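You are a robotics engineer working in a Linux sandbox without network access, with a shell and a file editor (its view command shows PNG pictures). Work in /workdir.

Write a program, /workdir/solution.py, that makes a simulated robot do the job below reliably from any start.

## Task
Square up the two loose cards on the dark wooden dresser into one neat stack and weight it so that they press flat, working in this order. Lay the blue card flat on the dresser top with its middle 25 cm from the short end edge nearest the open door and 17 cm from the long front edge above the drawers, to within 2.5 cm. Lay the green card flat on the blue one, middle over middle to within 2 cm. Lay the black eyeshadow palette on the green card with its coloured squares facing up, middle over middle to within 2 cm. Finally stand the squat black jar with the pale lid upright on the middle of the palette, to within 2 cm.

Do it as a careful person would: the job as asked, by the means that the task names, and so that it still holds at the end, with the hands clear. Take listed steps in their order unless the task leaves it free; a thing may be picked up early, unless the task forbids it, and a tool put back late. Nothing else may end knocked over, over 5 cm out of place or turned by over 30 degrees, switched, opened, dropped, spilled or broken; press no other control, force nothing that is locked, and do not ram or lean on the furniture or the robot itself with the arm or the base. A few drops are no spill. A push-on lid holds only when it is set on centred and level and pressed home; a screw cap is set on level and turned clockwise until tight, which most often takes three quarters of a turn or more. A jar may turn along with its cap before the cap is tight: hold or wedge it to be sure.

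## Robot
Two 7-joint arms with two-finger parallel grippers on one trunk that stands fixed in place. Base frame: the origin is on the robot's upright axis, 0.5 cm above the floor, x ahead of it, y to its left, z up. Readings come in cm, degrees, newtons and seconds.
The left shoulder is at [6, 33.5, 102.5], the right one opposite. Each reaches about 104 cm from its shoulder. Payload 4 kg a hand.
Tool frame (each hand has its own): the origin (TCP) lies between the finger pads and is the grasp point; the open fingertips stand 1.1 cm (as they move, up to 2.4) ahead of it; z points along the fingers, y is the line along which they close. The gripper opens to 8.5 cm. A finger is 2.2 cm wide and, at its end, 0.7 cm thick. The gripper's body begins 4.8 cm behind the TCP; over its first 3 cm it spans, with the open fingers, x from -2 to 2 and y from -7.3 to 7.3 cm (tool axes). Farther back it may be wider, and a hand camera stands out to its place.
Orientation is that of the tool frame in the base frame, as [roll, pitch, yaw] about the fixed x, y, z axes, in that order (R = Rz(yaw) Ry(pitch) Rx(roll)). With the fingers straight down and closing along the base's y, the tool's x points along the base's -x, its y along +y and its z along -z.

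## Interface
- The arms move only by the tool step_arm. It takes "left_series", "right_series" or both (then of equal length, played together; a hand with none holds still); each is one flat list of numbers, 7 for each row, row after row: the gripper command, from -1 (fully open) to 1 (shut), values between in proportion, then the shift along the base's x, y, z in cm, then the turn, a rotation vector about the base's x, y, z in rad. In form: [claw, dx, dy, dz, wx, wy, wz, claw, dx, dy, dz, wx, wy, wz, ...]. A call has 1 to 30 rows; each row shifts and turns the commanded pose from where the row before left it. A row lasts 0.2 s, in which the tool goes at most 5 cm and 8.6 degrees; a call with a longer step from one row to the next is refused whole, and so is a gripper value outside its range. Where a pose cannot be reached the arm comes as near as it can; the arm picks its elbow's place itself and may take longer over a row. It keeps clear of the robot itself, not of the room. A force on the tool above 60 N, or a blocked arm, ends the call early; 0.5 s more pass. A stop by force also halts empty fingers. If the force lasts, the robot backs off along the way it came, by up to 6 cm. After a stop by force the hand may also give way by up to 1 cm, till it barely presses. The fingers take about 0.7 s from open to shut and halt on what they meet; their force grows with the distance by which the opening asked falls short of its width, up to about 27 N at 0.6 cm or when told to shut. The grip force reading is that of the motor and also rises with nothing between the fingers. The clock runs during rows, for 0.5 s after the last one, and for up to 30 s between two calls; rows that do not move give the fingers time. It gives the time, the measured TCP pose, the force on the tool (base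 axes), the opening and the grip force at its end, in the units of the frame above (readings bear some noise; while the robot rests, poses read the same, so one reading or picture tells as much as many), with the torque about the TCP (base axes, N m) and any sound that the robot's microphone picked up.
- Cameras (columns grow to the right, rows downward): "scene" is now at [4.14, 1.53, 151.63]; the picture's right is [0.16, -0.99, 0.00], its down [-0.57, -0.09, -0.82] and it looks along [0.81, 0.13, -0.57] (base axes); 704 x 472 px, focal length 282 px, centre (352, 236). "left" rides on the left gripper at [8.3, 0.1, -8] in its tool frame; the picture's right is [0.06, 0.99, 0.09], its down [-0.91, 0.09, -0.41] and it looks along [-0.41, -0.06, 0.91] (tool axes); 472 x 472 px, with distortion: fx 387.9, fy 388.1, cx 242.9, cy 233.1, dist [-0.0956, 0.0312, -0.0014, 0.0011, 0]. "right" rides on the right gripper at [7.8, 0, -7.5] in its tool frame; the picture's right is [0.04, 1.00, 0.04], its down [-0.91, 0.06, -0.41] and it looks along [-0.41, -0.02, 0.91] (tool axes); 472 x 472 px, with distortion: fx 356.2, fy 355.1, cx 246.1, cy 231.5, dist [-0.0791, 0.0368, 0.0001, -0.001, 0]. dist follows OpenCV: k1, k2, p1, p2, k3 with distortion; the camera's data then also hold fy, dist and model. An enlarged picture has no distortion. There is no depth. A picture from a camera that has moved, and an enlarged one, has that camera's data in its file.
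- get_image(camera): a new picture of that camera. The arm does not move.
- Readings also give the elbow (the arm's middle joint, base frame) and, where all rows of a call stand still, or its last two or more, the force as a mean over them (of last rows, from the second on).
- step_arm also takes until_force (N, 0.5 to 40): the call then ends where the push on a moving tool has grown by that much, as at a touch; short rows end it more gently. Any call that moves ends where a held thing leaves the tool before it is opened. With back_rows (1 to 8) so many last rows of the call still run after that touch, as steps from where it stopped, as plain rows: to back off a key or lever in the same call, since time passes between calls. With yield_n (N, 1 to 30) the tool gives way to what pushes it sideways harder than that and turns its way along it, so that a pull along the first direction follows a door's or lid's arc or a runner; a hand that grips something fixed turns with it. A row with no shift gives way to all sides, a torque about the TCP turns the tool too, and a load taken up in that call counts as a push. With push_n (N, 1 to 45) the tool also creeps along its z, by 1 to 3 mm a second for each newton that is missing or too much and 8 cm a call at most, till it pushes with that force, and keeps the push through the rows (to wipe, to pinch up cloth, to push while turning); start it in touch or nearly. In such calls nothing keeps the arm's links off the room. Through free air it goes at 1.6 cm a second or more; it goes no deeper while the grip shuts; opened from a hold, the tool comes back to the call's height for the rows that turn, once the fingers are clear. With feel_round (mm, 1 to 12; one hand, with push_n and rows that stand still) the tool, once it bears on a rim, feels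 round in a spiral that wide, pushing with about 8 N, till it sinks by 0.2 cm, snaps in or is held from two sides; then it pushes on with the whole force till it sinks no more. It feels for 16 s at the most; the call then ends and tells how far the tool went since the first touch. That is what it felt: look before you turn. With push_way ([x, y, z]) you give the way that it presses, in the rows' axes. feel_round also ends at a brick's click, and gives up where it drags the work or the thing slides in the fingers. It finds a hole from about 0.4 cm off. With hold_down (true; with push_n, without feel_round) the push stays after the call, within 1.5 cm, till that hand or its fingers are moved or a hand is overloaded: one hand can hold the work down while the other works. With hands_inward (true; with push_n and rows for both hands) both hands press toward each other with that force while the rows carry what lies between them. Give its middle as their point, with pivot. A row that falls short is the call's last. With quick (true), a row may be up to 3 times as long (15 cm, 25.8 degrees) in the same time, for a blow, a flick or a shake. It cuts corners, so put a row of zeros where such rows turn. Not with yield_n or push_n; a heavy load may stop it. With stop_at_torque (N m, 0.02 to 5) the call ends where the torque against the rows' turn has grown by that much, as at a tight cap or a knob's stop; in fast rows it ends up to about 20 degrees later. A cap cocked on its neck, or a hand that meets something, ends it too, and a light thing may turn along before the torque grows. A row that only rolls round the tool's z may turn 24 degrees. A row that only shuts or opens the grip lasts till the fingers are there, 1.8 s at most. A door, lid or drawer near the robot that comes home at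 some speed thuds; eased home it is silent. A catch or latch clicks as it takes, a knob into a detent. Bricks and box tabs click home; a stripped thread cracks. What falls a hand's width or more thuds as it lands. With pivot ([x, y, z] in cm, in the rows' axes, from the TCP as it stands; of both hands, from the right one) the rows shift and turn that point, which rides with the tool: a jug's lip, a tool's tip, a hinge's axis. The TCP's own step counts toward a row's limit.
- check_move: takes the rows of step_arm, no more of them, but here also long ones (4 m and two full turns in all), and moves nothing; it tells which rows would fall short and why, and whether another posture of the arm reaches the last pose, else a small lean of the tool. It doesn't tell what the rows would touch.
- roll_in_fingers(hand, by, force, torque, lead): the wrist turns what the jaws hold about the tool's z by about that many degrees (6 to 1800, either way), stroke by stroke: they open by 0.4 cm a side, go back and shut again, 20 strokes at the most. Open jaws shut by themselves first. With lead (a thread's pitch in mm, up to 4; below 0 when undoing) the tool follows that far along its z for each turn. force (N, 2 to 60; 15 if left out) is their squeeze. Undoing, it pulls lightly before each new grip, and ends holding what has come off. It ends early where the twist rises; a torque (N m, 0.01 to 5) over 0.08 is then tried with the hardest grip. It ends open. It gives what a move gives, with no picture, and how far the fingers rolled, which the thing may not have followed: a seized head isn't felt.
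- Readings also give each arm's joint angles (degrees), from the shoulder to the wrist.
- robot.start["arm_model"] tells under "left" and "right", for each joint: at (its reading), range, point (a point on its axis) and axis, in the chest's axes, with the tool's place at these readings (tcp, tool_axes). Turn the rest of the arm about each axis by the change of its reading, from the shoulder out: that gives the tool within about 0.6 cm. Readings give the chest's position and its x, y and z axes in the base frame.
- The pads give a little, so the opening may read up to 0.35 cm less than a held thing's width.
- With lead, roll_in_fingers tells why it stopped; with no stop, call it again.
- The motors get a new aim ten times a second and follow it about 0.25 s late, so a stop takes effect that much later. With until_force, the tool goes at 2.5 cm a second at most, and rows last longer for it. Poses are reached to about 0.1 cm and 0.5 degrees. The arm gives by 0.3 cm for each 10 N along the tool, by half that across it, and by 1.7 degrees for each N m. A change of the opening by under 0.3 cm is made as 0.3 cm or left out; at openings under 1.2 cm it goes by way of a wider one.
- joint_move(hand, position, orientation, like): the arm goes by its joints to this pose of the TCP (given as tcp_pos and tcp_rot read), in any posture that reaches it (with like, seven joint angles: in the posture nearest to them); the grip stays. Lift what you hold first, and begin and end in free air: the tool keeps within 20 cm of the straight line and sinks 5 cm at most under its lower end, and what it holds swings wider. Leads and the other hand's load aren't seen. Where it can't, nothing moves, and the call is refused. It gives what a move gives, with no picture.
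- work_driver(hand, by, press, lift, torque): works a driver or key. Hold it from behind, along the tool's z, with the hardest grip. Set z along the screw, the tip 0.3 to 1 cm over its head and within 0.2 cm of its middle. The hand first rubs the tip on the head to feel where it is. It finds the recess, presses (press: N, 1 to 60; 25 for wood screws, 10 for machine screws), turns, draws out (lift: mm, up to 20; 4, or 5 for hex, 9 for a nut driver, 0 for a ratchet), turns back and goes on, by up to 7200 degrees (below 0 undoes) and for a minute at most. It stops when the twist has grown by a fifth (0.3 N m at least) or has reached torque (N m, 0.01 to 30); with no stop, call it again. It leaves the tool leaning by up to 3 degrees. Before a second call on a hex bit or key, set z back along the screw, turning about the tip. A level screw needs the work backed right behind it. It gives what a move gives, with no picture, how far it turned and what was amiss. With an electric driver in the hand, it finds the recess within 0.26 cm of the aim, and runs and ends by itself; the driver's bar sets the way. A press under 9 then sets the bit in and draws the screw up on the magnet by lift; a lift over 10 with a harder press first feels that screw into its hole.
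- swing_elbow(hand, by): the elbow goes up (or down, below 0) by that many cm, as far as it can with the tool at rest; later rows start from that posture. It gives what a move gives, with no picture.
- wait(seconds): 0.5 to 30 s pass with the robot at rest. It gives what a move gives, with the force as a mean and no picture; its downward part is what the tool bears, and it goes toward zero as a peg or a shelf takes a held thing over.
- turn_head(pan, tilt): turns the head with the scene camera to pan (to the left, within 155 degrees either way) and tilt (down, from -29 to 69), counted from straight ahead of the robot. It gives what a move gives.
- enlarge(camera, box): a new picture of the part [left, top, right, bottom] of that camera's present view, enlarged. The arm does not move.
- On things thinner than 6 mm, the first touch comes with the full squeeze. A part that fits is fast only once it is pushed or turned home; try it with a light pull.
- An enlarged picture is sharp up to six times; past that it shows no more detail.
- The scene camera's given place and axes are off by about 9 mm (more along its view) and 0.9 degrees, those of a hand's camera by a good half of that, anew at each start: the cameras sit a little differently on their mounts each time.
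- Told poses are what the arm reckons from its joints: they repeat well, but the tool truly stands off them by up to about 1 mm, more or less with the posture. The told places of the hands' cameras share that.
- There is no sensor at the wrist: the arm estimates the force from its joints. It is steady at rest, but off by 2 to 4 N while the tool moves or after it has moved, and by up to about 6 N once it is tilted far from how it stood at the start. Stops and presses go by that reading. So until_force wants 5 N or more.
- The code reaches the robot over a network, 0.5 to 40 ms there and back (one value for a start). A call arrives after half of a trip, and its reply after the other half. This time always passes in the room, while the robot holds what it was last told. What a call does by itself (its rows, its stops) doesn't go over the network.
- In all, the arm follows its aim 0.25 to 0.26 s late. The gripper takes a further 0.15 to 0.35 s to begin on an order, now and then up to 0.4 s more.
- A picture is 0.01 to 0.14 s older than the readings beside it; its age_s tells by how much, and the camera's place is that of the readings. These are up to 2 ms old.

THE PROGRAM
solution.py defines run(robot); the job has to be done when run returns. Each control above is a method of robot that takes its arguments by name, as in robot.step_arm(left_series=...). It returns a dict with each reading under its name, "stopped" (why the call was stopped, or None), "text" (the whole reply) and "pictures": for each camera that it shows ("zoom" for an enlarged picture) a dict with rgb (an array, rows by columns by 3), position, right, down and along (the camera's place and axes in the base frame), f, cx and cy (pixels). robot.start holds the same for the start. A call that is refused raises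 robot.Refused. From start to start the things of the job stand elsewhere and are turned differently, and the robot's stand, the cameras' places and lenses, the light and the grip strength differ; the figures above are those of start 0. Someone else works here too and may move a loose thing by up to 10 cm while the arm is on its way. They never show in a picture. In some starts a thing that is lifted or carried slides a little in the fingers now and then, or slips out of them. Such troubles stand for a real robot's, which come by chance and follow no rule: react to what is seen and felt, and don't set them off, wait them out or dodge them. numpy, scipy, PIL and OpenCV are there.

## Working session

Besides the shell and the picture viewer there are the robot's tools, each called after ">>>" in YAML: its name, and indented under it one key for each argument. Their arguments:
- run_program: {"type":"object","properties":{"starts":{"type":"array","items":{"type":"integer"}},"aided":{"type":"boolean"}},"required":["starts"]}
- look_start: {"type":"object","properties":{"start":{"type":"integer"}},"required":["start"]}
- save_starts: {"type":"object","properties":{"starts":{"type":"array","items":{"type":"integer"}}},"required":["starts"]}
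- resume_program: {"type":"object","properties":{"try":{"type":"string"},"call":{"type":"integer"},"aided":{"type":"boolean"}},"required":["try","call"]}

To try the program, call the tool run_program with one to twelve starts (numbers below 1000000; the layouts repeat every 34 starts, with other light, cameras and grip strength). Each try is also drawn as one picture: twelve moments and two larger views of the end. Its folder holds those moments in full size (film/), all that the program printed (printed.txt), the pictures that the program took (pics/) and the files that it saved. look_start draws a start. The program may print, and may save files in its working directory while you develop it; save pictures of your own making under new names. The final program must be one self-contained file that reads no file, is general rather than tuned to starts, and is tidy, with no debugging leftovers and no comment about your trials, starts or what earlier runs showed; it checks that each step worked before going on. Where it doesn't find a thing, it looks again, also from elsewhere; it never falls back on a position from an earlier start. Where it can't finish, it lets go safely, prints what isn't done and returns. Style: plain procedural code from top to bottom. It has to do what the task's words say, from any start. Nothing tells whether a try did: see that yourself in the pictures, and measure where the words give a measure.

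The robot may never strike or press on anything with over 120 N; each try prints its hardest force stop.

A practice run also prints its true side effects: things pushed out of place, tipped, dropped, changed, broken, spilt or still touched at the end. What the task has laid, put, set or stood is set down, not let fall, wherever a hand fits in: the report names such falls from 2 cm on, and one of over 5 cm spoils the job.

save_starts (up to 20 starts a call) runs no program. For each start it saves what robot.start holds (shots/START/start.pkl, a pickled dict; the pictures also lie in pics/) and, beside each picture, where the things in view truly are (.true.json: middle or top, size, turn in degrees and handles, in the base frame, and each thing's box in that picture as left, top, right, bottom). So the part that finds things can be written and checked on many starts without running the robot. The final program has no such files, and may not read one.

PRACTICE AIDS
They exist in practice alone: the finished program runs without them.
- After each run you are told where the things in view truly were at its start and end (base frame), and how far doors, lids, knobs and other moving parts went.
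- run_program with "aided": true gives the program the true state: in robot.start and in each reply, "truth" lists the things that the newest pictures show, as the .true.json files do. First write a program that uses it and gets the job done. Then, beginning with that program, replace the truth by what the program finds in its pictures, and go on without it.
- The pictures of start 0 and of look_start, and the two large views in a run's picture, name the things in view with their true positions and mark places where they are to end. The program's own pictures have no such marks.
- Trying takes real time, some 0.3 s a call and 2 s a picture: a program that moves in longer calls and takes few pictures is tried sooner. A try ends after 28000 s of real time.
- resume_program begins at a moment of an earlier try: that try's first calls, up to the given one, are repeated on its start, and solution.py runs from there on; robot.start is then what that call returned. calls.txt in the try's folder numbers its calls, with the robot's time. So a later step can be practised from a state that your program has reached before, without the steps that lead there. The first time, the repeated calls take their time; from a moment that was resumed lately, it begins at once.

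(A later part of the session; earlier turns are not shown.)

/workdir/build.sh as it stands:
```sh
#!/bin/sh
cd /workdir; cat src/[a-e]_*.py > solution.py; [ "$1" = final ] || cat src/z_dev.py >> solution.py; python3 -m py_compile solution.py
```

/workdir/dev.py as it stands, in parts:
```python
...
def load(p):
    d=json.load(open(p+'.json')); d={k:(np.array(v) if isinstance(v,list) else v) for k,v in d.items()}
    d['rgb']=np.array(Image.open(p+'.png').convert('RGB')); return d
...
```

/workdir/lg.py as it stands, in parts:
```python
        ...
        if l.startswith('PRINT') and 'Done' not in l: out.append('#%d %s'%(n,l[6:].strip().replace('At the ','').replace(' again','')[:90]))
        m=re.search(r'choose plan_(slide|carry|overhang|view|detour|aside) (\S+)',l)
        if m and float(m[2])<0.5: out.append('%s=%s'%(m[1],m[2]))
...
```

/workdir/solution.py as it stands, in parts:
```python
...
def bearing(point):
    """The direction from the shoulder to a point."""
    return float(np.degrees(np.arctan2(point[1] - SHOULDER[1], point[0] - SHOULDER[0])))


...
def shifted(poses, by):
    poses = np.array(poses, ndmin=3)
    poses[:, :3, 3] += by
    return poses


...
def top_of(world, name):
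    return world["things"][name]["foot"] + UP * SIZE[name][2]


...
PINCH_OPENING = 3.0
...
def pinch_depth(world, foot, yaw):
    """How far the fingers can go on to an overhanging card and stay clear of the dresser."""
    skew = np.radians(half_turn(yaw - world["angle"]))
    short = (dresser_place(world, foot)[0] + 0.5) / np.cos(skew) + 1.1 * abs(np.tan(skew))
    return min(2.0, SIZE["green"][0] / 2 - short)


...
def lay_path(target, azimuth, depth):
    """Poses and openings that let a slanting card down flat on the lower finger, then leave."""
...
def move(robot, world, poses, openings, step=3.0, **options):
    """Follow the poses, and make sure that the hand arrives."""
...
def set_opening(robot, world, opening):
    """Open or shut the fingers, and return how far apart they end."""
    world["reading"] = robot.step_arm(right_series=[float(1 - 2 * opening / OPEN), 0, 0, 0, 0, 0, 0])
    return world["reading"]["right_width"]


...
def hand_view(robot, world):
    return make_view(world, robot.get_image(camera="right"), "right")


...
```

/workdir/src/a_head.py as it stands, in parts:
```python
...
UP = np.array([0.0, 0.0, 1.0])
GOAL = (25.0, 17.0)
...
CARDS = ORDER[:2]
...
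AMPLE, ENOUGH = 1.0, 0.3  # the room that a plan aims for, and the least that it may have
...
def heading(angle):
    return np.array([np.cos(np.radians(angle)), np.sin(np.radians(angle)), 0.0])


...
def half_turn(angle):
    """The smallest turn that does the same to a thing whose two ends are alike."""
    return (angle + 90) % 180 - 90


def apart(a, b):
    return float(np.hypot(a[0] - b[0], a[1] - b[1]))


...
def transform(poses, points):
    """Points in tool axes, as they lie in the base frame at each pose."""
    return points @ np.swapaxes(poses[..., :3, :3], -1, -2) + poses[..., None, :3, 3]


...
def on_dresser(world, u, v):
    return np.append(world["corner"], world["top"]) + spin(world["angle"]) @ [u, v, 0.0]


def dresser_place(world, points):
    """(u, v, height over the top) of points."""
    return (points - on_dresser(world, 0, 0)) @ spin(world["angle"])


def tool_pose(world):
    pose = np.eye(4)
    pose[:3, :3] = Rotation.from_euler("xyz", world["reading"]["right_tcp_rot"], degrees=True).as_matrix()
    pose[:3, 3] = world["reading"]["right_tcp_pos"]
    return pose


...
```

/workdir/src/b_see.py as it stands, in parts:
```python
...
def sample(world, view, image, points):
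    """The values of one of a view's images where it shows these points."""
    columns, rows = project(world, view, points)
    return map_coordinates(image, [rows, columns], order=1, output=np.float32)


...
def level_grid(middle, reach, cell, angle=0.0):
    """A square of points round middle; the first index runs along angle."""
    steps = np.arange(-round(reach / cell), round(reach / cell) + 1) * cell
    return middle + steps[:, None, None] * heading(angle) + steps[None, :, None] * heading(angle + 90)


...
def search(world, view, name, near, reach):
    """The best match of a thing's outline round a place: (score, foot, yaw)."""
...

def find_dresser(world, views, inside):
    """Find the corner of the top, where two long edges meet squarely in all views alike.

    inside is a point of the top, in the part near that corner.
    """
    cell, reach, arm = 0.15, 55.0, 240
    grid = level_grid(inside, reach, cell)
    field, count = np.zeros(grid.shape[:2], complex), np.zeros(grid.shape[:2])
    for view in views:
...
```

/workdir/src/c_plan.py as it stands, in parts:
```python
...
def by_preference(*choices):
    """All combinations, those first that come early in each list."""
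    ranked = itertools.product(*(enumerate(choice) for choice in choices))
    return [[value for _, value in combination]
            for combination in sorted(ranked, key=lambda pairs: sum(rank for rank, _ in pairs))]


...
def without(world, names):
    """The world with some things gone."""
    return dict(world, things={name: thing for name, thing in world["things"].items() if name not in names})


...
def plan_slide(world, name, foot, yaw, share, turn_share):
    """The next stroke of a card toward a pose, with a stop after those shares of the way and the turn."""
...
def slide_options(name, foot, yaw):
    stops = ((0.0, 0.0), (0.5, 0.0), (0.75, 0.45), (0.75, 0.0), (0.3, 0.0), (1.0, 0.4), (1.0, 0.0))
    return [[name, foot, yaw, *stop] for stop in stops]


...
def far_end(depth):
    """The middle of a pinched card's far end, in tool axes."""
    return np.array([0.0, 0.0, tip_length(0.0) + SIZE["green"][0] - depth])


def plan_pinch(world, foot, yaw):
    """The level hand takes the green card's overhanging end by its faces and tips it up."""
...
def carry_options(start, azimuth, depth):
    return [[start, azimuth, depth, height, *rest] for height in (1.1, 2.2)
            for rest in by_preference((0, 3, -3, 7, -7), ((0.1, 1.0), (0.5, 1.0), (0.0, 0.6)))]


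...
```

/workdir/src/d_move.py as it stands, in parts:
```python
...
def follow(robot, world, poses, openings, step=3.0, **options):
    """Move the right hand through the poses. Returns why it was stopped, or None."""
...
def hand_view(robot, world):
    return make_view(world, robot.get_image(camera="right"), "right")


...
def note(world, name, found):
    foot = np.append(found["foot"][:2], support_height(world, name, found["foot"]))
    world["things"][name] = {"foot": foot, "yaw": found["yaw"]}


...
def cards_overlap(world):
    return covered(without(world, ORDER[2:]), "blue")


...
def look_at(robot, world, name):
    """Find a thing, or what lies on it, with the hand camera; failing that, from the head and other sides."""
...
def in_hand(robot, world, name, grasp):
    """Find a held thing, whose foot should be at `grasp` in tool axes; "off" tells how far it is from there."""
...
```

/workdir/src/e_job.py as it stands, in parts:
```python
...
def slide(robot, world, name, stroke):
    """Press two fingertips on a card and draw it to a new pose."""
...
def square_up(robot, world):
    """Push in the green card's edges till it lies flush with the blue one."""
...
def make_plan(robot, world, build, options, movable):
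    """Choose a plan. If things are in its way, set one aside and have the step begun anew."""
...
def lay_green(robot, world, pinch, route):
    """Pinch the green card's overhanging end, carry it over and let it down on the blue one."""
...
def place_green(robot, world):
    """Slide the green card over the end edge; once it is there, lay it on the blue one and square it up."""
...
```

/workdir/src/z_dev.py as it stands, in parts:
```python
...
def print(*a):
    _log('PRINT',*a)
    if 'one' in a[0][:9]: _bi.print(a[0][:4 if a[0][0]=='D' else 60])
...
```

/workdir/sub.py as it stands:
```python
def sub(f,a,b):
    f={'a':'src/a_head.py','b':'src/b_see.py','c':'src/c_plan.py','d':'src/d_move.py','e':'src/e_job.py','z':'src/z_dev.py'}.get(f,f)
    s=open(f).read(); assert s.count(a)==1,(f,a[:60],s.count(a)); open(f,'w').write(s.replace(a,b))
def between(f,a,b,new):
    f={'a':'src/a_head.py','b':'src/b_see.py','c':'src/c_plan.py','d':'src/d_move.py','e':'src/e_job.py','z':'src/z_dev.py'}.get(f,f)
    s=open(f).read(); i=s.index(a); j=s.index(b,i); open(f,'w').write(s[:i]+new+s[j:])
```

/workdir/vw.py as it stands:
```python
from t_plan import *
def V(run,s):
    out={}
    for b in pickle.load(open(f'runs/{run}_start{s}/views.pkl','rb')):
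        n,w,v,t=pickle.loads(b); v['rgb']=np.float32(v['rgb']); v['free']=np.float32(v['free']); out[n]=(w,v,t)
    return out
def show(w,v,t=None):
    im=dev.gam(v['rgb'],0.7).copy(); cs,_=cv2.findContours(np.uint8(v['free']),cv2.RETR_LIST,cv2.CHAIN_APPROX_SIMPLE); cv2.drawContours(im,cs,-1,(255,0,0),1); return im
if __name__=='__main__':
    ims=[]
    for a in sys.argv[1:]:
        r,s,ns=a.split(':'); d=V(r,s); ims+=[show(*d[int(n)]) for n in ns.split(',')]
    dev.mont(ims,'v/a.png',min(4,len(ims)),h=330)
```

```bash
cd /workdir; python3 lg.py 020 | sed -E 's/stopped in row [0-9]+ \(right hand\): //g; s/drawer.*//; s/the commanded[^;]*//g; s/ the / /g' | cut -c1-700; cat > t_clut.py <<'E'
from vw import *
import collections
L=collections.defaultdict(dict)
for f in glob.glob('runs/0[12][0-9]_start*/views.pkl'):
    B=[pickle.loads(b) for b in pickle.load(open(f,'rb'))[:11]]; w=B[-1][1]
    if 'corner' not in w: continue
    s=int(f.split('start')[1].split('/')[0].split('_')[0])
    for b in B:
        for t in b[3] or []:
            if 'centre' in t and t.get('yaw') is not None:
                p=dresser_place(w,np.array(t['centre']))
                if -5<p[0]<75 and -5<p[1]<45 and p[2]>-1: L[t['name']][s]=(*p.round(1),round((t['yaw']-w['angle']+180)%360-180),t['size'])
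pickle.dump(dict(L),open('clutter.pkl','wb'))
for k,v in L.items():
    A=np.array([x[:4] for x in v.values()]); print(k,len({s%34 for s in v}),list(v.values())[0][4],'min',A.min(0),'max',A.max(0))
for k in('lipstick pouch','body lotion tube'): print(k,' '.join('%d:%.0f,%.1f'%(s,x[0],x[1]) for s,x in sorted(L[k].items(),key=lambda i:i[1][1])[:12]))
E
python3 t_clut.py
```

```text
24 | #24 blue: blue is not where it was.; slide=0.41; 
25 | #44 blue: palette had to be set aside.; 
26 | #46 blue: jar had to be set aside.; 
27 | 
28 | #44 blue: palette had to be set aside.; 
29 | 
30 | 
31 | #27 blue: palette is not where it was.; #50 blue: held thing left tool; ; #357 blue: green had to be set aside.; #431 touch 0.73; #458 touch 1.99; #491 blue: jar had to be set aside.; #520 blue: palette had to be set aside.; #600 Not done: blue, green, palette, jar not in place.; 
32 | #46 blue: palette had to be set aside.; #143 jar: jar is not where it was.; 
33 | #24 blue: blue is not where it was.; 
expired card 31 [5.4, 0.1, 8.6] min [  4.2  21.2  -0.1 -95. ] max [  6.3  23.9   0.1 -84. ]
eyeshadow palette 31 [10.0, 6.0, 1.3] min [ 27.7   3.7   0.5 -96. ] max [ 35.3  17.9   0.7 -84. ]
body butter jar 31 [7.6, 7.6, 6.8] min [  11.6    4.6    3.3 -109. ] max [ 14.3   7.    3.5 -72. ]
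lid 31 [7.3, 7.2, 1.4] min [  11.6    4.6    6.3 -109. ] max [ 14.3   7.    6.5 -72. ]
body lotion tube 31 [9.2, 5.0, 18.5] min [  13.8   28.6    9.1 -127. ] max [ 17.9  36.8   9.3 -49. ]
lipstick 31 [1.9, 1.9, 8.5] min [   5.2   27.1    4.5 -124. ] max [ 11.9  31.7   4.7 -36. ]
lipstick pouch 31 [5.8, 4.6, 5.8] min [   4.9   26.3    2.8 -124. ] max [ 12.   30.9   3.  -36. ]
shower cap 31 [7.2, 7.1, 8.5] min [ 1.00e-01  3.68e+01  4.50e+00 -1.39e+02] max [  8.4  40.1   4.7 -76. ]
hair tint bowl 31 [12.2, 11.9, 5.6] min [   0.5   36.8    2.7 -139. ] max [  8.5  40.3   2.9 -76. ]
cloth basket 6 [7.2, 6.6, 7.2] min [ 48.1  30.3   3.5 -90. ] max [48.4 31.5  3.6 90. ]
lipstick pouch 16:11,26.3 18:8,27.8 80:12,27.8 46:12,27.8 6:12,27.9 33:9,28.4 28:10,28.5 21:8,28.7 24:6,28.7 0:6,28.8 26:10,28.8 34:6,29.0
body lotion tube 17:14,28.6 11:17,28.8 28:17,28.8 2:16,28.9 45:17,29.3 20:18,29.3 35:18,29.3 1:18,29.5 21:16,30.0 29:17,30.6 30:16,30.8 0:17,30.8
```

```bash
cd /workdir && grep -E "get_image exp.*exp|plan_slide|lambda|plan_nudge|plan_stack|plan_overhang|PRINT|plan_carry" runs/020_start31/log.txt | sed -E 's/get_image//; s/, 7[89]\.[0-9]\]/]/g; s/ bod.*//; s/\/(90|0)//g; s/\([0-9.]+s\)//; s/ +/ /g; s/,//g; s/choose plan_//' | awk '{k=$0; sub(/^#[0-9]+/,"",k); if (k!=p || $0 !~ /^#/) print; if ($0 ~ /^#/) p=k}' | cut -c1-100 | sed -n '4,34p'
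```

```text
 stack 1.14 [10] 
#27 exp[69.5 1.7] -135 exp[74.3 5.8] -139 eye[85.3 -13.6] -131
PRINT At the blue: the palette is not where it was.
 stack -3.04 [36] 
 stack -2.96 [-20] 
 stack 1.14 [10] 
#43 exp[69.5 1.7] -135 exp[74.3 5.8] -139 eye[85.4 -13.6] -131
#45 exp[69.5 1.7] -135 exp[74.3 5.8] -139 eye[85.4 -13.5 81.2] -131
#47 exp[69.5 1.7] -135 exp[74.3 5.8] -139 eye[85.2 -17.2 81.2] -140
#49 exp[69.5 1.7] -135 exp[74.3 5.8] -139 eye[84.9 -21.1 81.2] -150
PRINT At the blue: stopped in row 3 (right hand): the held thing left the tool; the commanded pose i
#54 exp[69.5 1.7] -135 exp[74.3 5.8] -139 eye[84.9 -24.2] -156
 stack 1.14 [10] 
 slide 1.04 ['blue' [84.2 -11.5] 25.5 0.8 0.4] 
#67 exp[80.5 -8.1] -103 exp[74.3 5.8] -139 eye[84.9 -24.2] -156
 stack 1.14 [10] 
 slide 1.56 ['blue' [84.2 -11.5] 25.5 0.0 0.0] 
#80 exp[84.2 -11.5] -65 exp[74.3 5.8] -139 eye[84.9 -24.2] -156
 overhang 1.05 [18 19] 
 slide 1.00 ['green' [69.3 7.1] -28.6 0.5 0.0] 
#96 exp[84.2 -11.5] -65 exp[72.0 6.4] -139 eye[84.9 -24.2] -156
 overhang 1.05 [18 19] 
 slide 1.38 ['green' [69.3 7.1] -28.6 0.0 0.0] 
#109 exp[84.2 -11.5] -65 exp[69.6 7.1] -119 eye[84.9 -24.2] -156
 carry 1.50 [[75.1 4.0 80.0] -29.2 1.9 1.1 0 [0.1 1.0]] 
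#125 exp[86.8 -10.4] -65 exp[86.7 -10.3] -65 eye[84.9 -24.2] -156
 choose <lambda> 1.69 ['green' [84.2 -11.5] 25.2 0.0 0.0] 
#144 exp[85.9 -10.7] -65 exp[84.2 -11.4] -65 eye[84.9 -24.2] -156
 nudge 1.30 [1.9 [80.3 -13.3] [-0.9 -0.4 0.0] 0 14] 
#153 exp[87.0 -11.2] -75 exp[86.5 -11.4] -79 eye[84.9 -24.2] -156
 nudge 1.30 [0.7 [82.5 -12.8] [-1.0 -0.3 0.0] 0 14] 
```

```bash
cd /workdir && python3 lg.py 020 31 114 124 | sed -E 's/ eye.*//; s/.until_force./u/' | cut -c1-110; cat > cl.py <<'E'
"""card history in dresser frame: cl.py RUN START [from to]"""
from vw import *
import re
run,s=sys.argv[1:3]; lo,hi=map(int,sys.argv[3:5]) if len(sys.argv)>4 else (0,9999)
w=pickle.loads(pickle.load(open(f'runs/{run}_start{s}/views.pkl','rb'))[-1])[1]; n=0; p=''; out=[]
for l in open(f'runs/{run}_start{s}/log.txt'):
    m=re.match(r'#(\d+)',l)
    if m: n=int(m[1])
    if not lo<=n<=hi: continue
    c=re.findall(r'exp(\[.*?\]) (-?\d+)',l)
    if len(c)==2:
        k=' '.join('%.1f,%.1f/%d'%(*dresser_place(w,np.array(eval(a)))[:2],half_turn(int(b)+90-w['angle'])) for a,b in c)
        if k!=p: out.append('\n#%d %s'%(n,k)); p=k
    m=re.search(r'choose (plan_nudge|<lambda>|plan_carry|plan_slide) (\S+) (.*?)\(\d',l)
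    if m: out.append(' >'+m[1].replace('plan_','')+(re.sub(r'\[[-\d., ]*\], ','',m[3],1) if 'nudge' in m[1] else ''))
print(''.join(out))
E
python3 cl.py 020 31 109 460
```

```text
#114 enlarge exp[84.2 -11.5 78.9] -65/90 exp[69.6 7.1 78.9] -119/90
#115 201.5 11 [u] [65.5 9.38 78.87] F [0.4 1.6 0.2] w 2.95 0.2 
#116 202.7 1 [65.49 9.4 78.87] F [0.5 1.5 0.2] w 1.3 0.1 
#117 204.0 1 [65.49 9.4 78.95] F [0.3 2.7 2.5] w 0.07 37.1 
#118 210.3 29 [82.3 -12.32 87.15] F [-1.0 0.4 0.2] w 0.07 37.2 
#119 211.0 1 [u] [82.41 -12.31 86.86] F [-0.6 0.1 1.0] w 0.07 37.1 
#120 212.5 1 [82.39 -12.33 86.89] F [-0.2 0.3 0.9] w 0.68 0.0 
#121 215.6 12 [u] [80.4 -13.27 82.55] F [-0.3 -0.3 -0.1] w 2.95 0.0 
#122 217.3 6 [u] [78.35 -14.11 82.67] F [-1.0 0.6 0.2] w 2.95 0.2 
#123 218.6 4 [76.3 -15.2 93.58] F [1.5 0.3 -0.5] w 2.95 0.0 
#124 222.5 13 [81.56 -12.75 93.67] F [-0.3 0.3 0.6] w 8.53 0.1 

#109 25.0,17.0/71 1.4,19.2/17 >carry
#125 25.9,19.6/71 25.8,19.6/71 ><lambda>
#144 25.5,18.8/71 24.9,17.1/71 >nudge[1.9, [-0.9, -0.4, 0.0], 0, 14] 
#153 26.7,19.2/61 26.5,18.7/57 >nudge[0.7, [-1.0, -0.3, 0.0], 0, 14] 
#162 26.9,20.0/62 26.9,19.7/59 ><lambda>
#175 26.9,20.0/62 25.0,16.9/59 >nudge[3.6, [-1.0, -0.3, 0.0], 0, 14] 
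#184 28.5,21.3/54 27.1,19.9/53 >nudge[1.9, [-1.0, -0.1, 0.0], 0, 30] 
#193 29.0,22.3/55 28.0,22.0/59 >nudge[0.8, [-1.0, -0.2, 0.0], 0, 30] 
#202 29.2,22.5/55 28.5,22.8/59 >nudge[0.8, [-0.2, 1.0, 0.0], 45, 14] 
#211 29.2,22.5/55 28.9,22.4/57 ><lambda>
#224 29.1,22.4/55 25.1,17.1/56 >nudge[6.7, [-1.0, -0.1, 0.0], 0, 14] 
#233 30.6,23.7/50 29.4,22.3/49 >nudge[1.9, [-1.0, -0.0, 0.0], 0, 30] 
#244 31.0,24.4/52 30.4,24.0/54 >nudge[0.8, [-1.0, -0.1, 0.0], 0, 45] 
#253 31.0,24.4/52 30.9,24.6/54 ><lambda>
#266 27.5,20.1/51 25.2,17.1/53 >nudge[3.9, [-1.0, -0.1, 0.0], 0, 14] 
#275 28.3,22.0/55 27.3,20.3/56 >nudge[2.0, [-1.0, -0.2, 0.0], 0, 30] 
#284 28.9,23.2/57 28.3,22.3/60 >nudge[1.0, [-1.0, -0.2, 0.0], 0, 30] 
#293 29.2,23.7/57 28.9,23.3/61 ><lambda>
#306 29.2,23.6/57 25.1,17.1/62 >nudge[7.7, [-1.0, -0.2, 0.0], 0, 14] 
#315 29.6,25.6/64 29.0,23.8/64 >nudge[2.0, [-0.9, -0.3, 0.0], 0, 45] 
#326 29.7,25.6/64 30.0,25.6/63 ><lambda>
#339 29.7,25.6/64 25.2,17.1/62
#356 29.7,25.6/64 12.6,18.1/62 >slide
#373 25.2,16.9/71 12.6,18.1/62 >slide
#389 25.2,16.9/71 1.6,19.0/17 >carry
#405 25.2,17.3/71 25.1,16.9/71
#435 25.2,17.3/71 25.2,16.9/71
#453 27.5,19.4/65 27.9,19.4/64
#455 30.2,21.8/63 30.5,21.9/62/workdir/cl.py:15: DeprecationWarning: 'count' is passed as positional argument
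  if m: out.append(' >'+m[1].replace('plan_','')+(re.sub(r'\[[-\d., ]*\], ','',m[3],1) if 'nudge' in m[1] else ''))
```

```bash
cd /workdir && sed -i "s/'',m\[3\],1)/'',m[3],count=1)/" cl.py; sed -n '118,123p' runs/020_start31/calls.txt | cut -c1-150; cat > mkx.py <<'E'
"""mkx.py RUN START N script.py : dev build whose run(robot) gets `world` as of view N; script defines go(robot,world)"""
from vw import *
import base64,subprocess
w=V(sys.argv[1],sys.argv[2])[int(sys.argv[3])][0]
h=[v for n,(_,v,_) in V(sys.argv[1],sys.argv[2]).items()][0]; w['head']={k:x for k,x in h.items() if k not in('rgb','free')}
subprocess.run('./build.sh')
open('solution.py','a').write('\n'+open(sys.argv[4]).read()+f'''
import base64
def _run(robot):
    world=_pk.loads(base64.b64decode({base64.b64encode(pickle.dumps(w))!r})); world['head']['rgb']=np.zeros((472,704,3))
    world['reading']=robot.wait(seconds=0.5) if 'right_tcp_pos' not in robot.start else robot.start
    go(robot,world)
''')
E
cat > x1.py <<'E'
def go(robot,world):
    target=top_of(world,'blue'); az=bearing(target)+half_turn(world['things']['blue']['yaw']-bearing(target))
    depth=pinch_depth(world,**world['things']['green'])
    down, openings, leave = lay_path(target, az, depth)
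    hand_view(robot,world)
    move(robot, world, shifted(down[0], -openings[0] / 2 * down[0, :3, 1]), 0.0, 0.5, until_force=12); hand_view(robot,world)
    set_opening(robot, world, openings[0]); hand_view(robot,world)
    for k in (0,4,8):
        move(robot, world, down[k:k+4], openings[k:k+4], 1.5, until_force=12); hand_view(robot,world)
    move(robot, world, leave[0], PINCH_OPENING, 0.4, until_force=12); hand_view(robot,world)
E
python3 mkx.py 020 31 114 x1.py
```

```text
118 210.3 s step_arm
119 211.0 s step_arm
120 212.5 s step_arm
121 215.6 s step_arm
122 217.3 s step_arm
123 218.6 s step_arm
```

>>> resume_program:
  try: "020_start31"
  call: 118
  aided: true

```text
start 31: the program ran to its end; ended at 218 s after 13 calls; force stops 0; side effects: the hand isn't clear of body butter; picture: runs/021_start31/film.png
truly, at the start (base frame, cm): expired card middle [69.5, 1.7, 78.9], turned -135.0 degrees; expired card middle [74.3, 5.8, 78.9], turned -139.0 degrees; eyeshadow palette middle [83.9, -19.6, 79.5], turned -132.0 degrees; body butter jar middle [68.5, -11.4, 82.3], turned -150.0 degrees; lid middle [68.5, -11.4, 85.3], turned -150.0 degrees
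truly, at the end (base frame, cm): expired card middle [86.5, -10.4, 78.9], turned -65.0 degrees; expired card middle [86.4, -10.5, 79.0], turned -64.0 degrees; eyeshadow palette middle [84.9, -24.2, 79.5], turned -156.0 degrees; body butter jar middle [68.5, -11.4, 82.3], turned -150.0 degrees; lid middle [68.5, -11.4, 85.3], turned -150.0 degrees; dresser top left drawer middle [86.7, -20.3, 63.0], slid to 0.0 (shut 0.0, open 30.6); body lotion tube middle [88.7, 6.3, 88.1], turned -149.0 degrees; lipstick pouch middle [81.3, 10.0, 81.8], turned -124.0 degrees; lipstick middle [81.9, 10.5, 83.5], turned -124.0 degrees; cloth basket middle [110.3, -18.7, 82.5], turned -136.0 degrees; hair tint bowl middle [88.1, 18.0, 81.7], turned -136.0 degrees; shower cap middle [87.8, 17.9, 83.5], turned -136.0 degrees; paper bag middle [105.9, -40.9, 96.5], turned -136.0 degrees; dresser middle left drawer middle [86.7, -20.3, 40.1], slid to 0.0 (shut 0.0, open 30.6)
truly, parts that move: dresser top left drawer slides from 0 (shut) to 306 (open) mm: 0 at the start, 0 to 0 on the way, 0 at the end; dresser middle left drawer slides from 0 (shut) to 306 (open) mm: 0 at the start, 0 to 0 on the way, 0 at the end
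goal [ 84.2 -11.5  78.9]
```

```bash
cd /workdir && grep get_image runs/021_start31/log.txt | sed -E 's/ eye.*//'; python3 vw.py 021:31:1,3,5,7
```

```text
#1 get_image exp[84.2, -11.5, 78.9] -65/90 exp[84.9, -11.2, 83.3] -65/37
#3 get_image exp[84.2, -11.5, 78.9] -65/90 exp[85.0, -11.1, 83.1] -65/37
#5 get_image exp[86.5, -10.4, 78.9] -65/90 exp[86.4, -10.4, 79.3] -64/87
#7 get_image exp[86.5, -10.4, 78.9] -65/90 exp[86.4, -10.5, 79.0] -64/90
#9 get_image exp[86.5, -10.4, 78.9] -65/90 exp[86.4, -10.5, 79.0] -64/90
#11 get_image exp[86.5, -10.4, 78.9] -65/90 exp[86.4, -10.5, 79.0] -64/90
#13 get_image exp[86.5, -10.4, 78.9] -65/90 exp[86.4, -10.5, 79.0] -64/90
```

View /workdir/v/a.png

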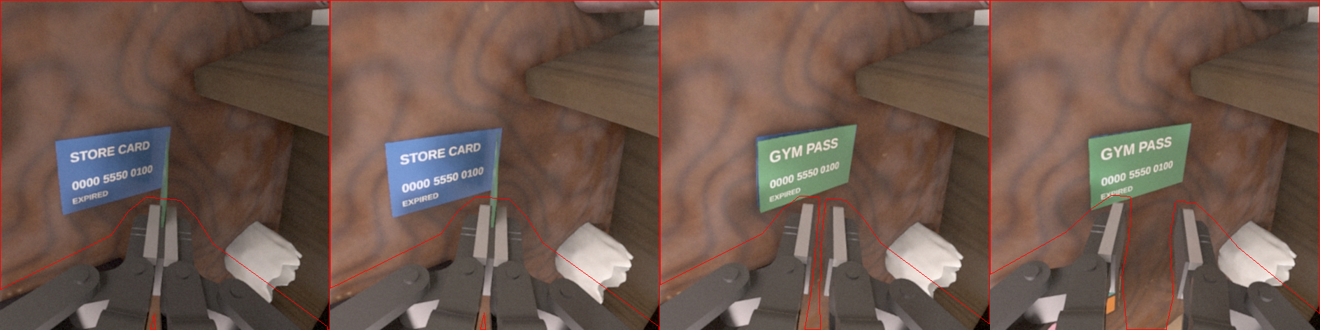

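```bash
cd /workdir
python3 lg.py 020 31 421 458 x | grep -vE "enlarge|choose|r1 |r12 " | sed -E 's/exp.*(eye)/\1/; s/.until_force./u/; s/ : the force.*//; s/find right//; s/get_image//' | awk '{ if ($0 ~ /^#4(4|5)/) sub(/eye.*bod/,"bod"); else sub(/ bod.*/,""); print}' | cut -c1-100 | awk '!/w 8\.[45]/'
```

```text
#421 786.9 5 [84.99 -20.96 83.31] F [-0.9 -0.6 0.3] w 6.01 44.7 
#422  eye[84.7 -21.1 81.4] -156/0
  palette r2 ok score 0.83 [ 84.79 -21.06 80.86] 24.1 sup 1.00 seen 0.85 sc 0.985 
#423 788.3 3 [84.73 -17.93 83.33] F [-1.5 -0.9 1.8] w 6.01 44.5 
#424  eye[84.5 -18.0 80.8] -156/3
  palette r2 ok score 0.58 [ 84.7 -17.93 80.88] 24.1 sup 0.95 seen 0.94 sc 0.924 
#425 789.7 3 [84.61 -14.59 83.22] F [-0.2 0.2 1.0] w 6.01 44.4 
#426  eye[84.4 -14.7 80.7] -155/3
  palette r2 ok score 0.56 [ 84.6 -14.58 80.77] 24.6 sup 0.93 seen 0.94 sc 0.925 
#427 791.3 3 [84.44 -11.55 83.35] F [-0.9 -0.3 0.6] w 6.01 44.9 
#428  eye[84.2 -11.6 80.8] -155/3
  palette r2 ok score 0.57 [ 84.42 -11.55 80.9 ] 24.6 sup 0.93 seen 0.93 sc 0.926 
#429 794.7 24 [u] [84.51 -11.52 82.25] F [-1.1 0.3 1.3] w 6.01 44.5 13
#430 796.5 17 [u] [84.51 -11.55 82.25] F [-1.8 0.1 1.7] w 6.01 44.4 6
#431 798.2 17 [u] [84.5 -11.52 82.25] F [-1.9 0.5 1.5] w 6.01 44.3 6
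 touch_down 0.73 
#432 799.5 1 [84.5 -11.53 82.24] F [-1.7 0.7 1.2] w 7.88 0.0 
#433 801.6 8 [82.77 -12.38 91.51] F [-0.8 0.3 0.4] w 7.88 0.1 
#435  eye[84.2 -11.6 79.7] -155/0
  palette r13 ok score 0.93 [ 84.23 -11.65 79.06] 24.7 sup 1.00 seen 1.00 sc 1.000 
#438  eye[84.2 -11.6 79.7] -155/0
  jar r13 ok score 0.99 [ 68.47 -11.38 78.9 ] -0.0 sup 0.98 seen 1.00 sc 1.000 
#442  bod[68.5 -11.4 82.3] -150/0
  jar r2 ok score 0.68 [ 68.53 -11.36 78.9 ] 0.0 sup 0.85 seen 1.00 sc 0.992 
#445 823.3 1 [68.42 -11.37 82.87] F [-0.8 0.7 -0.4] w 7.45 44.8 
#446 824.0 1 [68.42 -11.37 82.87] F [-0.7 0.8 -0.4] w 7.45 44.2 
#447  bod[68.5 -11.3 82.3] -150/0
  jar r2 ok score 0.81 [ 68.53 -11.32 78.94] -0.0 sup 0.97 seen 0.62 sc 0.990 
#448 826.3 6 [72.34 -11.42 86.31] F [-2.6 1.1 4.2] w 7.2 44.2 
#449  bod[71.9 -11.5 82.3] -154/0
  jar r2 ok score 0.63 [ 72.41 -11.16 82.38] 0.0 sup 0.68 seen 0.62 sc 0.938 
#450 827.5 3 [76.3 -11.5 86.29] F [-4.1 -0.2 6.2] w 7.2 43.8 
#451  bod[75.9 -11.6 82.3] -154/1
  jar r2 ok score 0.66 [ 76.31 -11.57 82.36] 0.0 sup 0.73 seen 0.62 sc 0.981 
#452 828.6 3 [80.4 -11.56 86.28] F [-3.4 0.7 7.4] w 7.2 44.1 
#453  bod[80.0 -11.7 82.3] -156/0
  jar r2 ok score 0.66 [ 80.34 -11.67 82.35] 0.0 sup 0.70 seen 0.62 sc 0.983 
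#454 829.8 3 [84.15 -11.64 86.3] F [-4.6 0.1 7.7] w 7.2 44.1 
#455  bod[83.7 -11.8 82.3] -157/0
  jar r2 ok score 0.69 [ 84. -11.77 82.37] 0.0 sup 0.61 seen 0.60 sc 0.983 
#456 831.6 25 [u] [84.21 -11.62 86.31] F [-2.3 1.1 1.6] w 7.2 44.4 6
#457 833.2 25 [u] [84.21 -11.65 86.32] F [-1.6 1.7 0.7] w 7.2 43.6 6
#458 834.8 25 [u] [84.18 -11.68 86.29] F [-1.7 1.5 0.9] w 7.2 44.4 5
 touch_down 1.99 
```

```bash
cd /workdir && cat > t_hand.py <<'E'
from vw import *
from multiprocessing import Pool
def one(f):
    run,s=f.split('/')[1].split('_start'); out=[]; grasp=None
    for n,(w,v,t) in V(run,s).items():
        r=w['reading']
        if v['camera']!='right' or r['right_grasp_force']<10 or r['right_width']<5 or not t: grasp=None; continue
        name='jar' if r['right_width']>7.05 else 'palette'
        x=[x for x in t if x['name'] in('body butter jar','eyeshadow palette') and name in x['name']]
        if not x: continue
        true=np.array(x[0]['centre'])-UP*{'jar':3.4,'palette':.65}[name]
        if grasp is None: grasp=transform(np.linalg.inv(tool_pose(w)),true); w0=r['right_width']
        foot=transform(tool_pose(w),grasp)[0]
        if name=='jar': v=dict(v,free=np.ones_like(v['free']))
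        sags=np.arange(0,3.6,.5); sc=[search(w,v,name,foot-g*UP,1.5)[0] for g in sags]
        out.append((name,s,n,round(foot[2]-true[2],1),sags[np.argmax(sc)],round(max(sc),2),round(sc[0],2),round(r['right_width']-w0,2),x[0]['tilt']))
    return out
R=sum(Pool(8).map(one,[f for r in sys.argv[1:] for f in glob.glob(f'runs/{r}_start*/views.pkl')]),[])
for name in('jar','palette'):
    r=[x for x in R if x[0]==name]; A=np.array([x[3:] for x in r]); print(name,len(r),np.percentile(A,[0,10,50,90],axis=0).T.round(2).tolist())
    for x in r:
        if x[3]>.3 or x[4]>0 or x[5]<.6 or abs(x[7])>.08: print('  ',*x[1:])
E
time python3 t_hand.py 020
```

```text
jar 60 [[-0.1, 0.0, 0.0, 0.1], [0.0, 0.0, 0.0, 0.5], [0.64, 0.69, 0.79, 0.82], [0.6, 0.66, 0.78, 0.8], [-0.25, -0.15, 0.0, 0.0], [0.0, 0.0, 0.0, 1.0]]
   28 175 0.0 0.5 0.78 0.76 0.0 0
   24 140 0.0 0.5 0.79 0.78 0.0 0
   24 142 0.1 0.5 0.79 0.79 -0.1 0
   24 144 0.1 0.5 0.77 0.76 -0.1 0
   24 146 0.1 0.5 0.75 0.74 -0.1 0
   24 148 0.0 0.5 0.79 0.78 -0.1 0
   27 195 0.0 0.5 0.71 0.66 0.0 0
   27 197 -0.0 0.5 0.67 0.63 0.0 0
   27 199 -0.0 0.5 0.67 0.64 0.0 0
   27 201 0.0 0.5 0.64 0.6 0.0 0
   27 203 -0.0 0.5 0.64 0.61 0.0 0
   29 132 0.0 0.5 0.82 0.81 0.0 0
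   29 136 0.1 0.5 0.79 0.78 0.0 0
   29 138 0.1 0.5 0.79 0.77 0.0 0
   31 449 3.4 3.5 0.74 0.62 -0.25 0
   31 451 3.4 3.5 0.87 0.66 -0.25 1
   31 453 3.4 3.5 0.85 0.65 -0.25 0
   31 455 3.4 3.5 0.86 0.68 -0.25 0
   31 481 0.1 0.0 0.78 0.78 -0.15 0
   31 483 0.0 0.5 0.78 0.78 -0.15 0
   31 485 0.1 0.0 0.79 0.79 -0.15 0
palette 70 [[-0.1, 0.0, 0.0, 0.1], [0.0, 0.0, 0.0, 0.5], [0.73, 0.79, 0.87, 0.92], [0.63, 0.76, 0.87, 0.91], [0.0, 0.0, 0.0, 0.0], [0.0, 0.0, 0.0, 1.0]]
   28 32 0.0 0.5 0.92 0.89 0.0 0
   28 34 0.1 0.5 0.9 0.88 0.0 0
   28 36 0.0 0.5 0.9 0.88 0.0 0
   28 38 0.1 0.5 0.81 0.79 0.0 0
   28 150 0.0 0.5 0.84 0.81 0.0 0
   28 152 0.0 0.5 0.9 0.88 0.0 0
   28 154 0.1 0.5 0.92 0.91 0.0 0
   28 156 0.0 0.5 0.9 0.89 0.0 0
   28 158 0.0 0.5 0.87 0.87 0.0 0
   24 117 -0.0 0.5 0.79 0.76 0.0 0
   24 119 -0.0 0.5 0.8 0.77 0.0 0
   24 123 -0.0 0.5 0.81 0.8 0.0 0
   26 123 0.0 0.5 0.89 0.89 0.0 0
   26 125 0.0 0.5 0.9 0.89 0.0 1
   26 127 0.1 0.5 0.89 0.83 0.0 1
   27 174 0.0 0.5 0.82 0.81 0.0 0
   27 178 -0.0 0.5 0.88 0.82 0.0 1
   25 134 0.0 0.5 0.73 0.73 0.0 0
   31 424 0.6 1.0 0.83 0.63 0.0 3
   31 426 0.5 1.0 0.84 0.64 0.0 3
   31 428 0.6 1.0 0.83 0.63 0.0 3
real	1m29.984s
user	2m37.597s
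sys	0m3.074s
```

```bash
cd /workdir && cat > /tmp/a.py <<'E'
import sys; sys.path.insert(0,'/workdir')
from sub import sub,between
between('d','def in_hand','def confirm','''def in_hand(robot, world, name, grasp):
    """How far a held thing's foot is seen from where it should be, at `grasp` in tool axes."""
    view = hand_view(robot, world)
    if name == "jar":  # its lid is in front of the fingers
        view["free"][:] = 1
    foot = transform(tool_pose(world), grasp)[0]
    matches = [search(world, view, name, foot - sag * UP, 1.5) for sag in np.arange(0, 3.6, 0.5)]
    score, seen, _ = max(matches, key=lambda match: match[0])
    return seen - foot if score > 0.45 else np.zeros(3)


''')
sub('e','''        found = in_hand(robot, world, name, grasp)
''','''        off = in_hand(robot, world, name, grasp)
''')
sub('e','''gripped and (not found or found["scale"] < 0.93 * gripped["scale"]):''','''gripped[2] - off[2] > 1.2:''')
sub('e','''    if found and np.linalg.norm(found["off"]) > 0.35:
        leave = shifted(leave, -found["off"])
        move(robot, world, shifted(path[1], -found["off"]), 0.0, 1.0)
''','''    off[2] = 0.0
    if np.linalg.norm(off) > 0.4:
        leave = shifted(leave, -off)
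        move(robot, world, shifted(path[1], -off), 0.0, 1.0)
''')
sub('c','''max(depth - 0.8, 0.9)''','''depth - 0.35''')
sub('e','''0.0, 0.5, until_force=12)
    set_opening(robot, world, openings[0])''','''0.0, 0.2, until_force=8)
    set_opening(robot, world, openings[0])''')
sub('e','''    move(robot, world, shifted(down[0], -openings''','''    follow(robot, world, shifted(down[0], -openings''')
between('e','def place_blue','def lay_green','''def drag_green(robot, world, foot, yaw):
    """Slide the green card while it lies on the blue one, and see whether that clings to it and goes along."""
    blue, green = (world["things"][name] for name in CARDS)
    stroke = make_plan(robot, world, lambda scene, *option: plan_slide(without(scene, ["blue"]), *option),
                       slide_options("green", foot, yaw), ("jar", "palette"))
    slide(robot, world, "green", stroke)
    way = world["things"]["green"]["foot"] - green["foot"]
    note(world, "blue", dict(blue, foot=blue["foot"] + way))
    look_at(robot, world, "green")
    world["clings"] = apart(world["things"]["blue"]["foot"], blue["foot"]) > 0.7 * np.linalg.norm(way)


def green_to_edge(robot, world):
    """Slide the green card toward a place where one end overhangs the dresser's end edge."""
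    v = min(dresser_place(world, world["things"]["green"]["foot"])[1], 19.0)
    options = by_preference((0, 10, 18, 25, 30), sorted(range(7, 23, 2), key=lambda other: abs(other - v)))
    options = slide_options("green", *make_plan(robot, world, plan_overhang, options, ("jar", "palette")))
    slide(robot, world, "green", make_plan(robot, world, plan_slide, options, ("jar", "palette", "blue")))


def place_blue(robot, world):
    """Slide the blue card to the goal, turned so that the rest can be laid on it."""
    goal = on_dresser(world, *GOAL)
    if not cards_overlap(world):
        swings = [[swing] for swing in (10, 20, 0, 28, -10, 36, -20, -30)]
        yaw = make_plan(robot, world, plan_stack, swings, ("jar", "palette", "green"))
        options = slide_options("blue", goal, yaw)
        slide(robot, world, "blue", make_plan(robot, world, plan_slide, options, ("jar", "palette", "green")))
    elif world.get("clings", True):
        if "clings" in world:
            square_up(robot, world)
        drag_green(robot, world, goal, world["things"]["green"]["yaw"])
    else:
        green_to_edge(robot, world)


''')
between('e','def place_green','def place_on_stack','''def place_green(robot, world):
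    """Get the green card over the end edge, from there on to the blue one, and flush with that."""
    blue, green = (world["things"][name] for name in CARDS)
    room, pinch = plan_pinch(world, green["foot"], green["yaw"])
    _, lift, azimuth, depth = pinch
    if cards_overlap(world) and world.get("clings"):
        square_up(robot, world)
    elif cards_overlap(world):
        drag_green(robot, world, blue["foot"], blue["yaw"])
    elif depth < 1.4 or room < ENOUGH:
        green_to_edge(robot, world)
    else:
        options = carry_options(transform(lift[-1], far_end(depth))[0], azimuth, depth)
        lay_green(robot, world, pinch, make_plan(robot, world, plan_carry, options, ("jar", "palette")))


''')
E
python3 /tmp/a.py; ./build.sh
cat > t_pouch.py <<'E'
from vw import *
from multiprocessing import Pool
def load(f):
    B=[pickle.loads(b) for b in pickle.load(open(f,'rb'))[:11]]; w=B[-1][1]
    tr=[t for b in B for t in b[3] or [] if t['name']=='lipstick pouch']
    if 'corner' not in w or not tr: return None
    vs=[b[2] for b in B[2:] if not b[1]['mounts']['right'].any()]
    return f.split('/')[1],w,vs,np.array(tr[0]['centre'])
if __name__=='__main__':
    D={}
    for r in Pool(4).map(load,sorted(glob.glob('runs/0[12][0-9]_start*/views.pkl'))):
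        if r and len(r[2])>4: D[r[0].split('start')[1]]=r[1:]
    pickle.dump(D,open('v/pouch.pkl','wb')); ims=[]
    for s,(w,vs,c) in list(D.items())[::2]:
        g=level_grid(on_dresser(w,9,28)+3.3*UP,11,.2,w['angle'])
        ims.append(np.vstack([np.stack([sample(w,v,v['rgb'][...,k],g) for k in range(3)],-1).transpose(1,0,2)[::-1] for v in vs[:5]]))
    from PIL import Image; Image.fromarray(dev.gam(np.hstack(ims[:12]),.7)).save('v/a.png'); print(len(D),list(D)[::2][:12])
E
python3 t_pouch.py
```

```text
36 ['1', '10', '3', '6', '8', '41', '47', '49', '45', '16', '18', '20']
```

View /workdir/v/a.png

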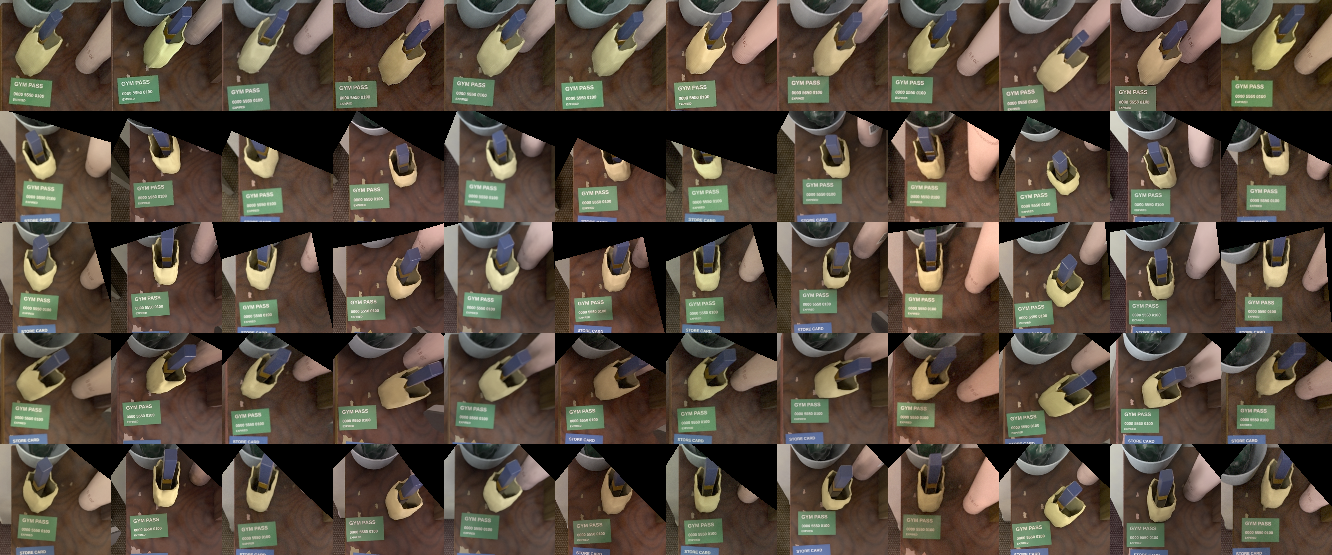

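```bash
cd /workdir && cat > /tmp/a.py <<'E'
import sys; sys.path.insert(0,'/workdir')
from sub import sub,between
sub('b','''def find_dresser(''','''def find_pouch(world, views):
    """Where the near wall of the yellow lipstick pouch fits all views best: (score, foot)."""
    grid = level_grid(on_dresser(world, 12, 29), 11.0, 0.2, world["angle"])
    total, count = 0.0, 20.0
    for view in views:
        red, green, blue = np.moveaxis(cv2.GaussianBlur(view["rgb"], (0, 0), 1.0), -1, 0)
        yellow = np.clip((np.minimum(red, 1.5 * green - 0.5 * red) - blue) / (12 + 0.15 * green), 0, 1)
        facing = np.degrees(np.arctan2(*(view["position"] - on_dresser(world, 9, 29))[1::-1]))
        wall = [2.4 * heading(facing + angle) + UP * height
                for angle in range(-90, 91, 30) for height in (0.5, 2.0, 3.5, 5.0)]
        total += sample(world, view, yellow * view["free"], grid[:, :, None] + wall).sum(axis=-1)
        count += sample(world, view, view["free"], grid[:, :, None] + wall).sum(axis=-1)
    score = cv2.GaussianBlur(total / count, (0, 0), 2.0)
    peak = np.unravel_index(np.argmax(score), score.shape)
    return float(score[peak]), grid[peak]


def find_dresser(''')
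E
python3 /tmp/a.py; cat > /tmp/b.py <<'E'
import sys; sys.path.insert(0,'/workdir')
from vw import *
D=pickle.load(open('v/pouch.pkl','rb')); R=[]
for s,(w,vs,c) in D.items():
    vs=[dict(v,rgb=np.float32(v['rgb']),free=np.float32(v['free'])) for v in vs]; t=time.time()
    sc,f=find_pouch(w,vs); R.append((int(s),sc,*(dresser_place(w,f)-dresser_place(w,c))[:2]))
R=np.array(R); print(np.percentile(R[:,1:],[0,10,50,90,100],axis=0).T.round(2),time.time()-t)
print(R[np.argsort(R[:,1])[:3]].round(2))
E
python3 /tmp/b.py
```

```text
[[ 0.59  0.76  0.84  0.87  0.88]
 [-0.2  -0.14 -0.01  0.15  0.2 ]
 [-0.48 -0.43 -0.23  0.05  0.19]] 0.34450674057006836
[[27.    0.59  0.06  0.18]
 [41.    0.64  0.18 -0.43]
 [ 6.    0.72  0.09 -0.27]]
```

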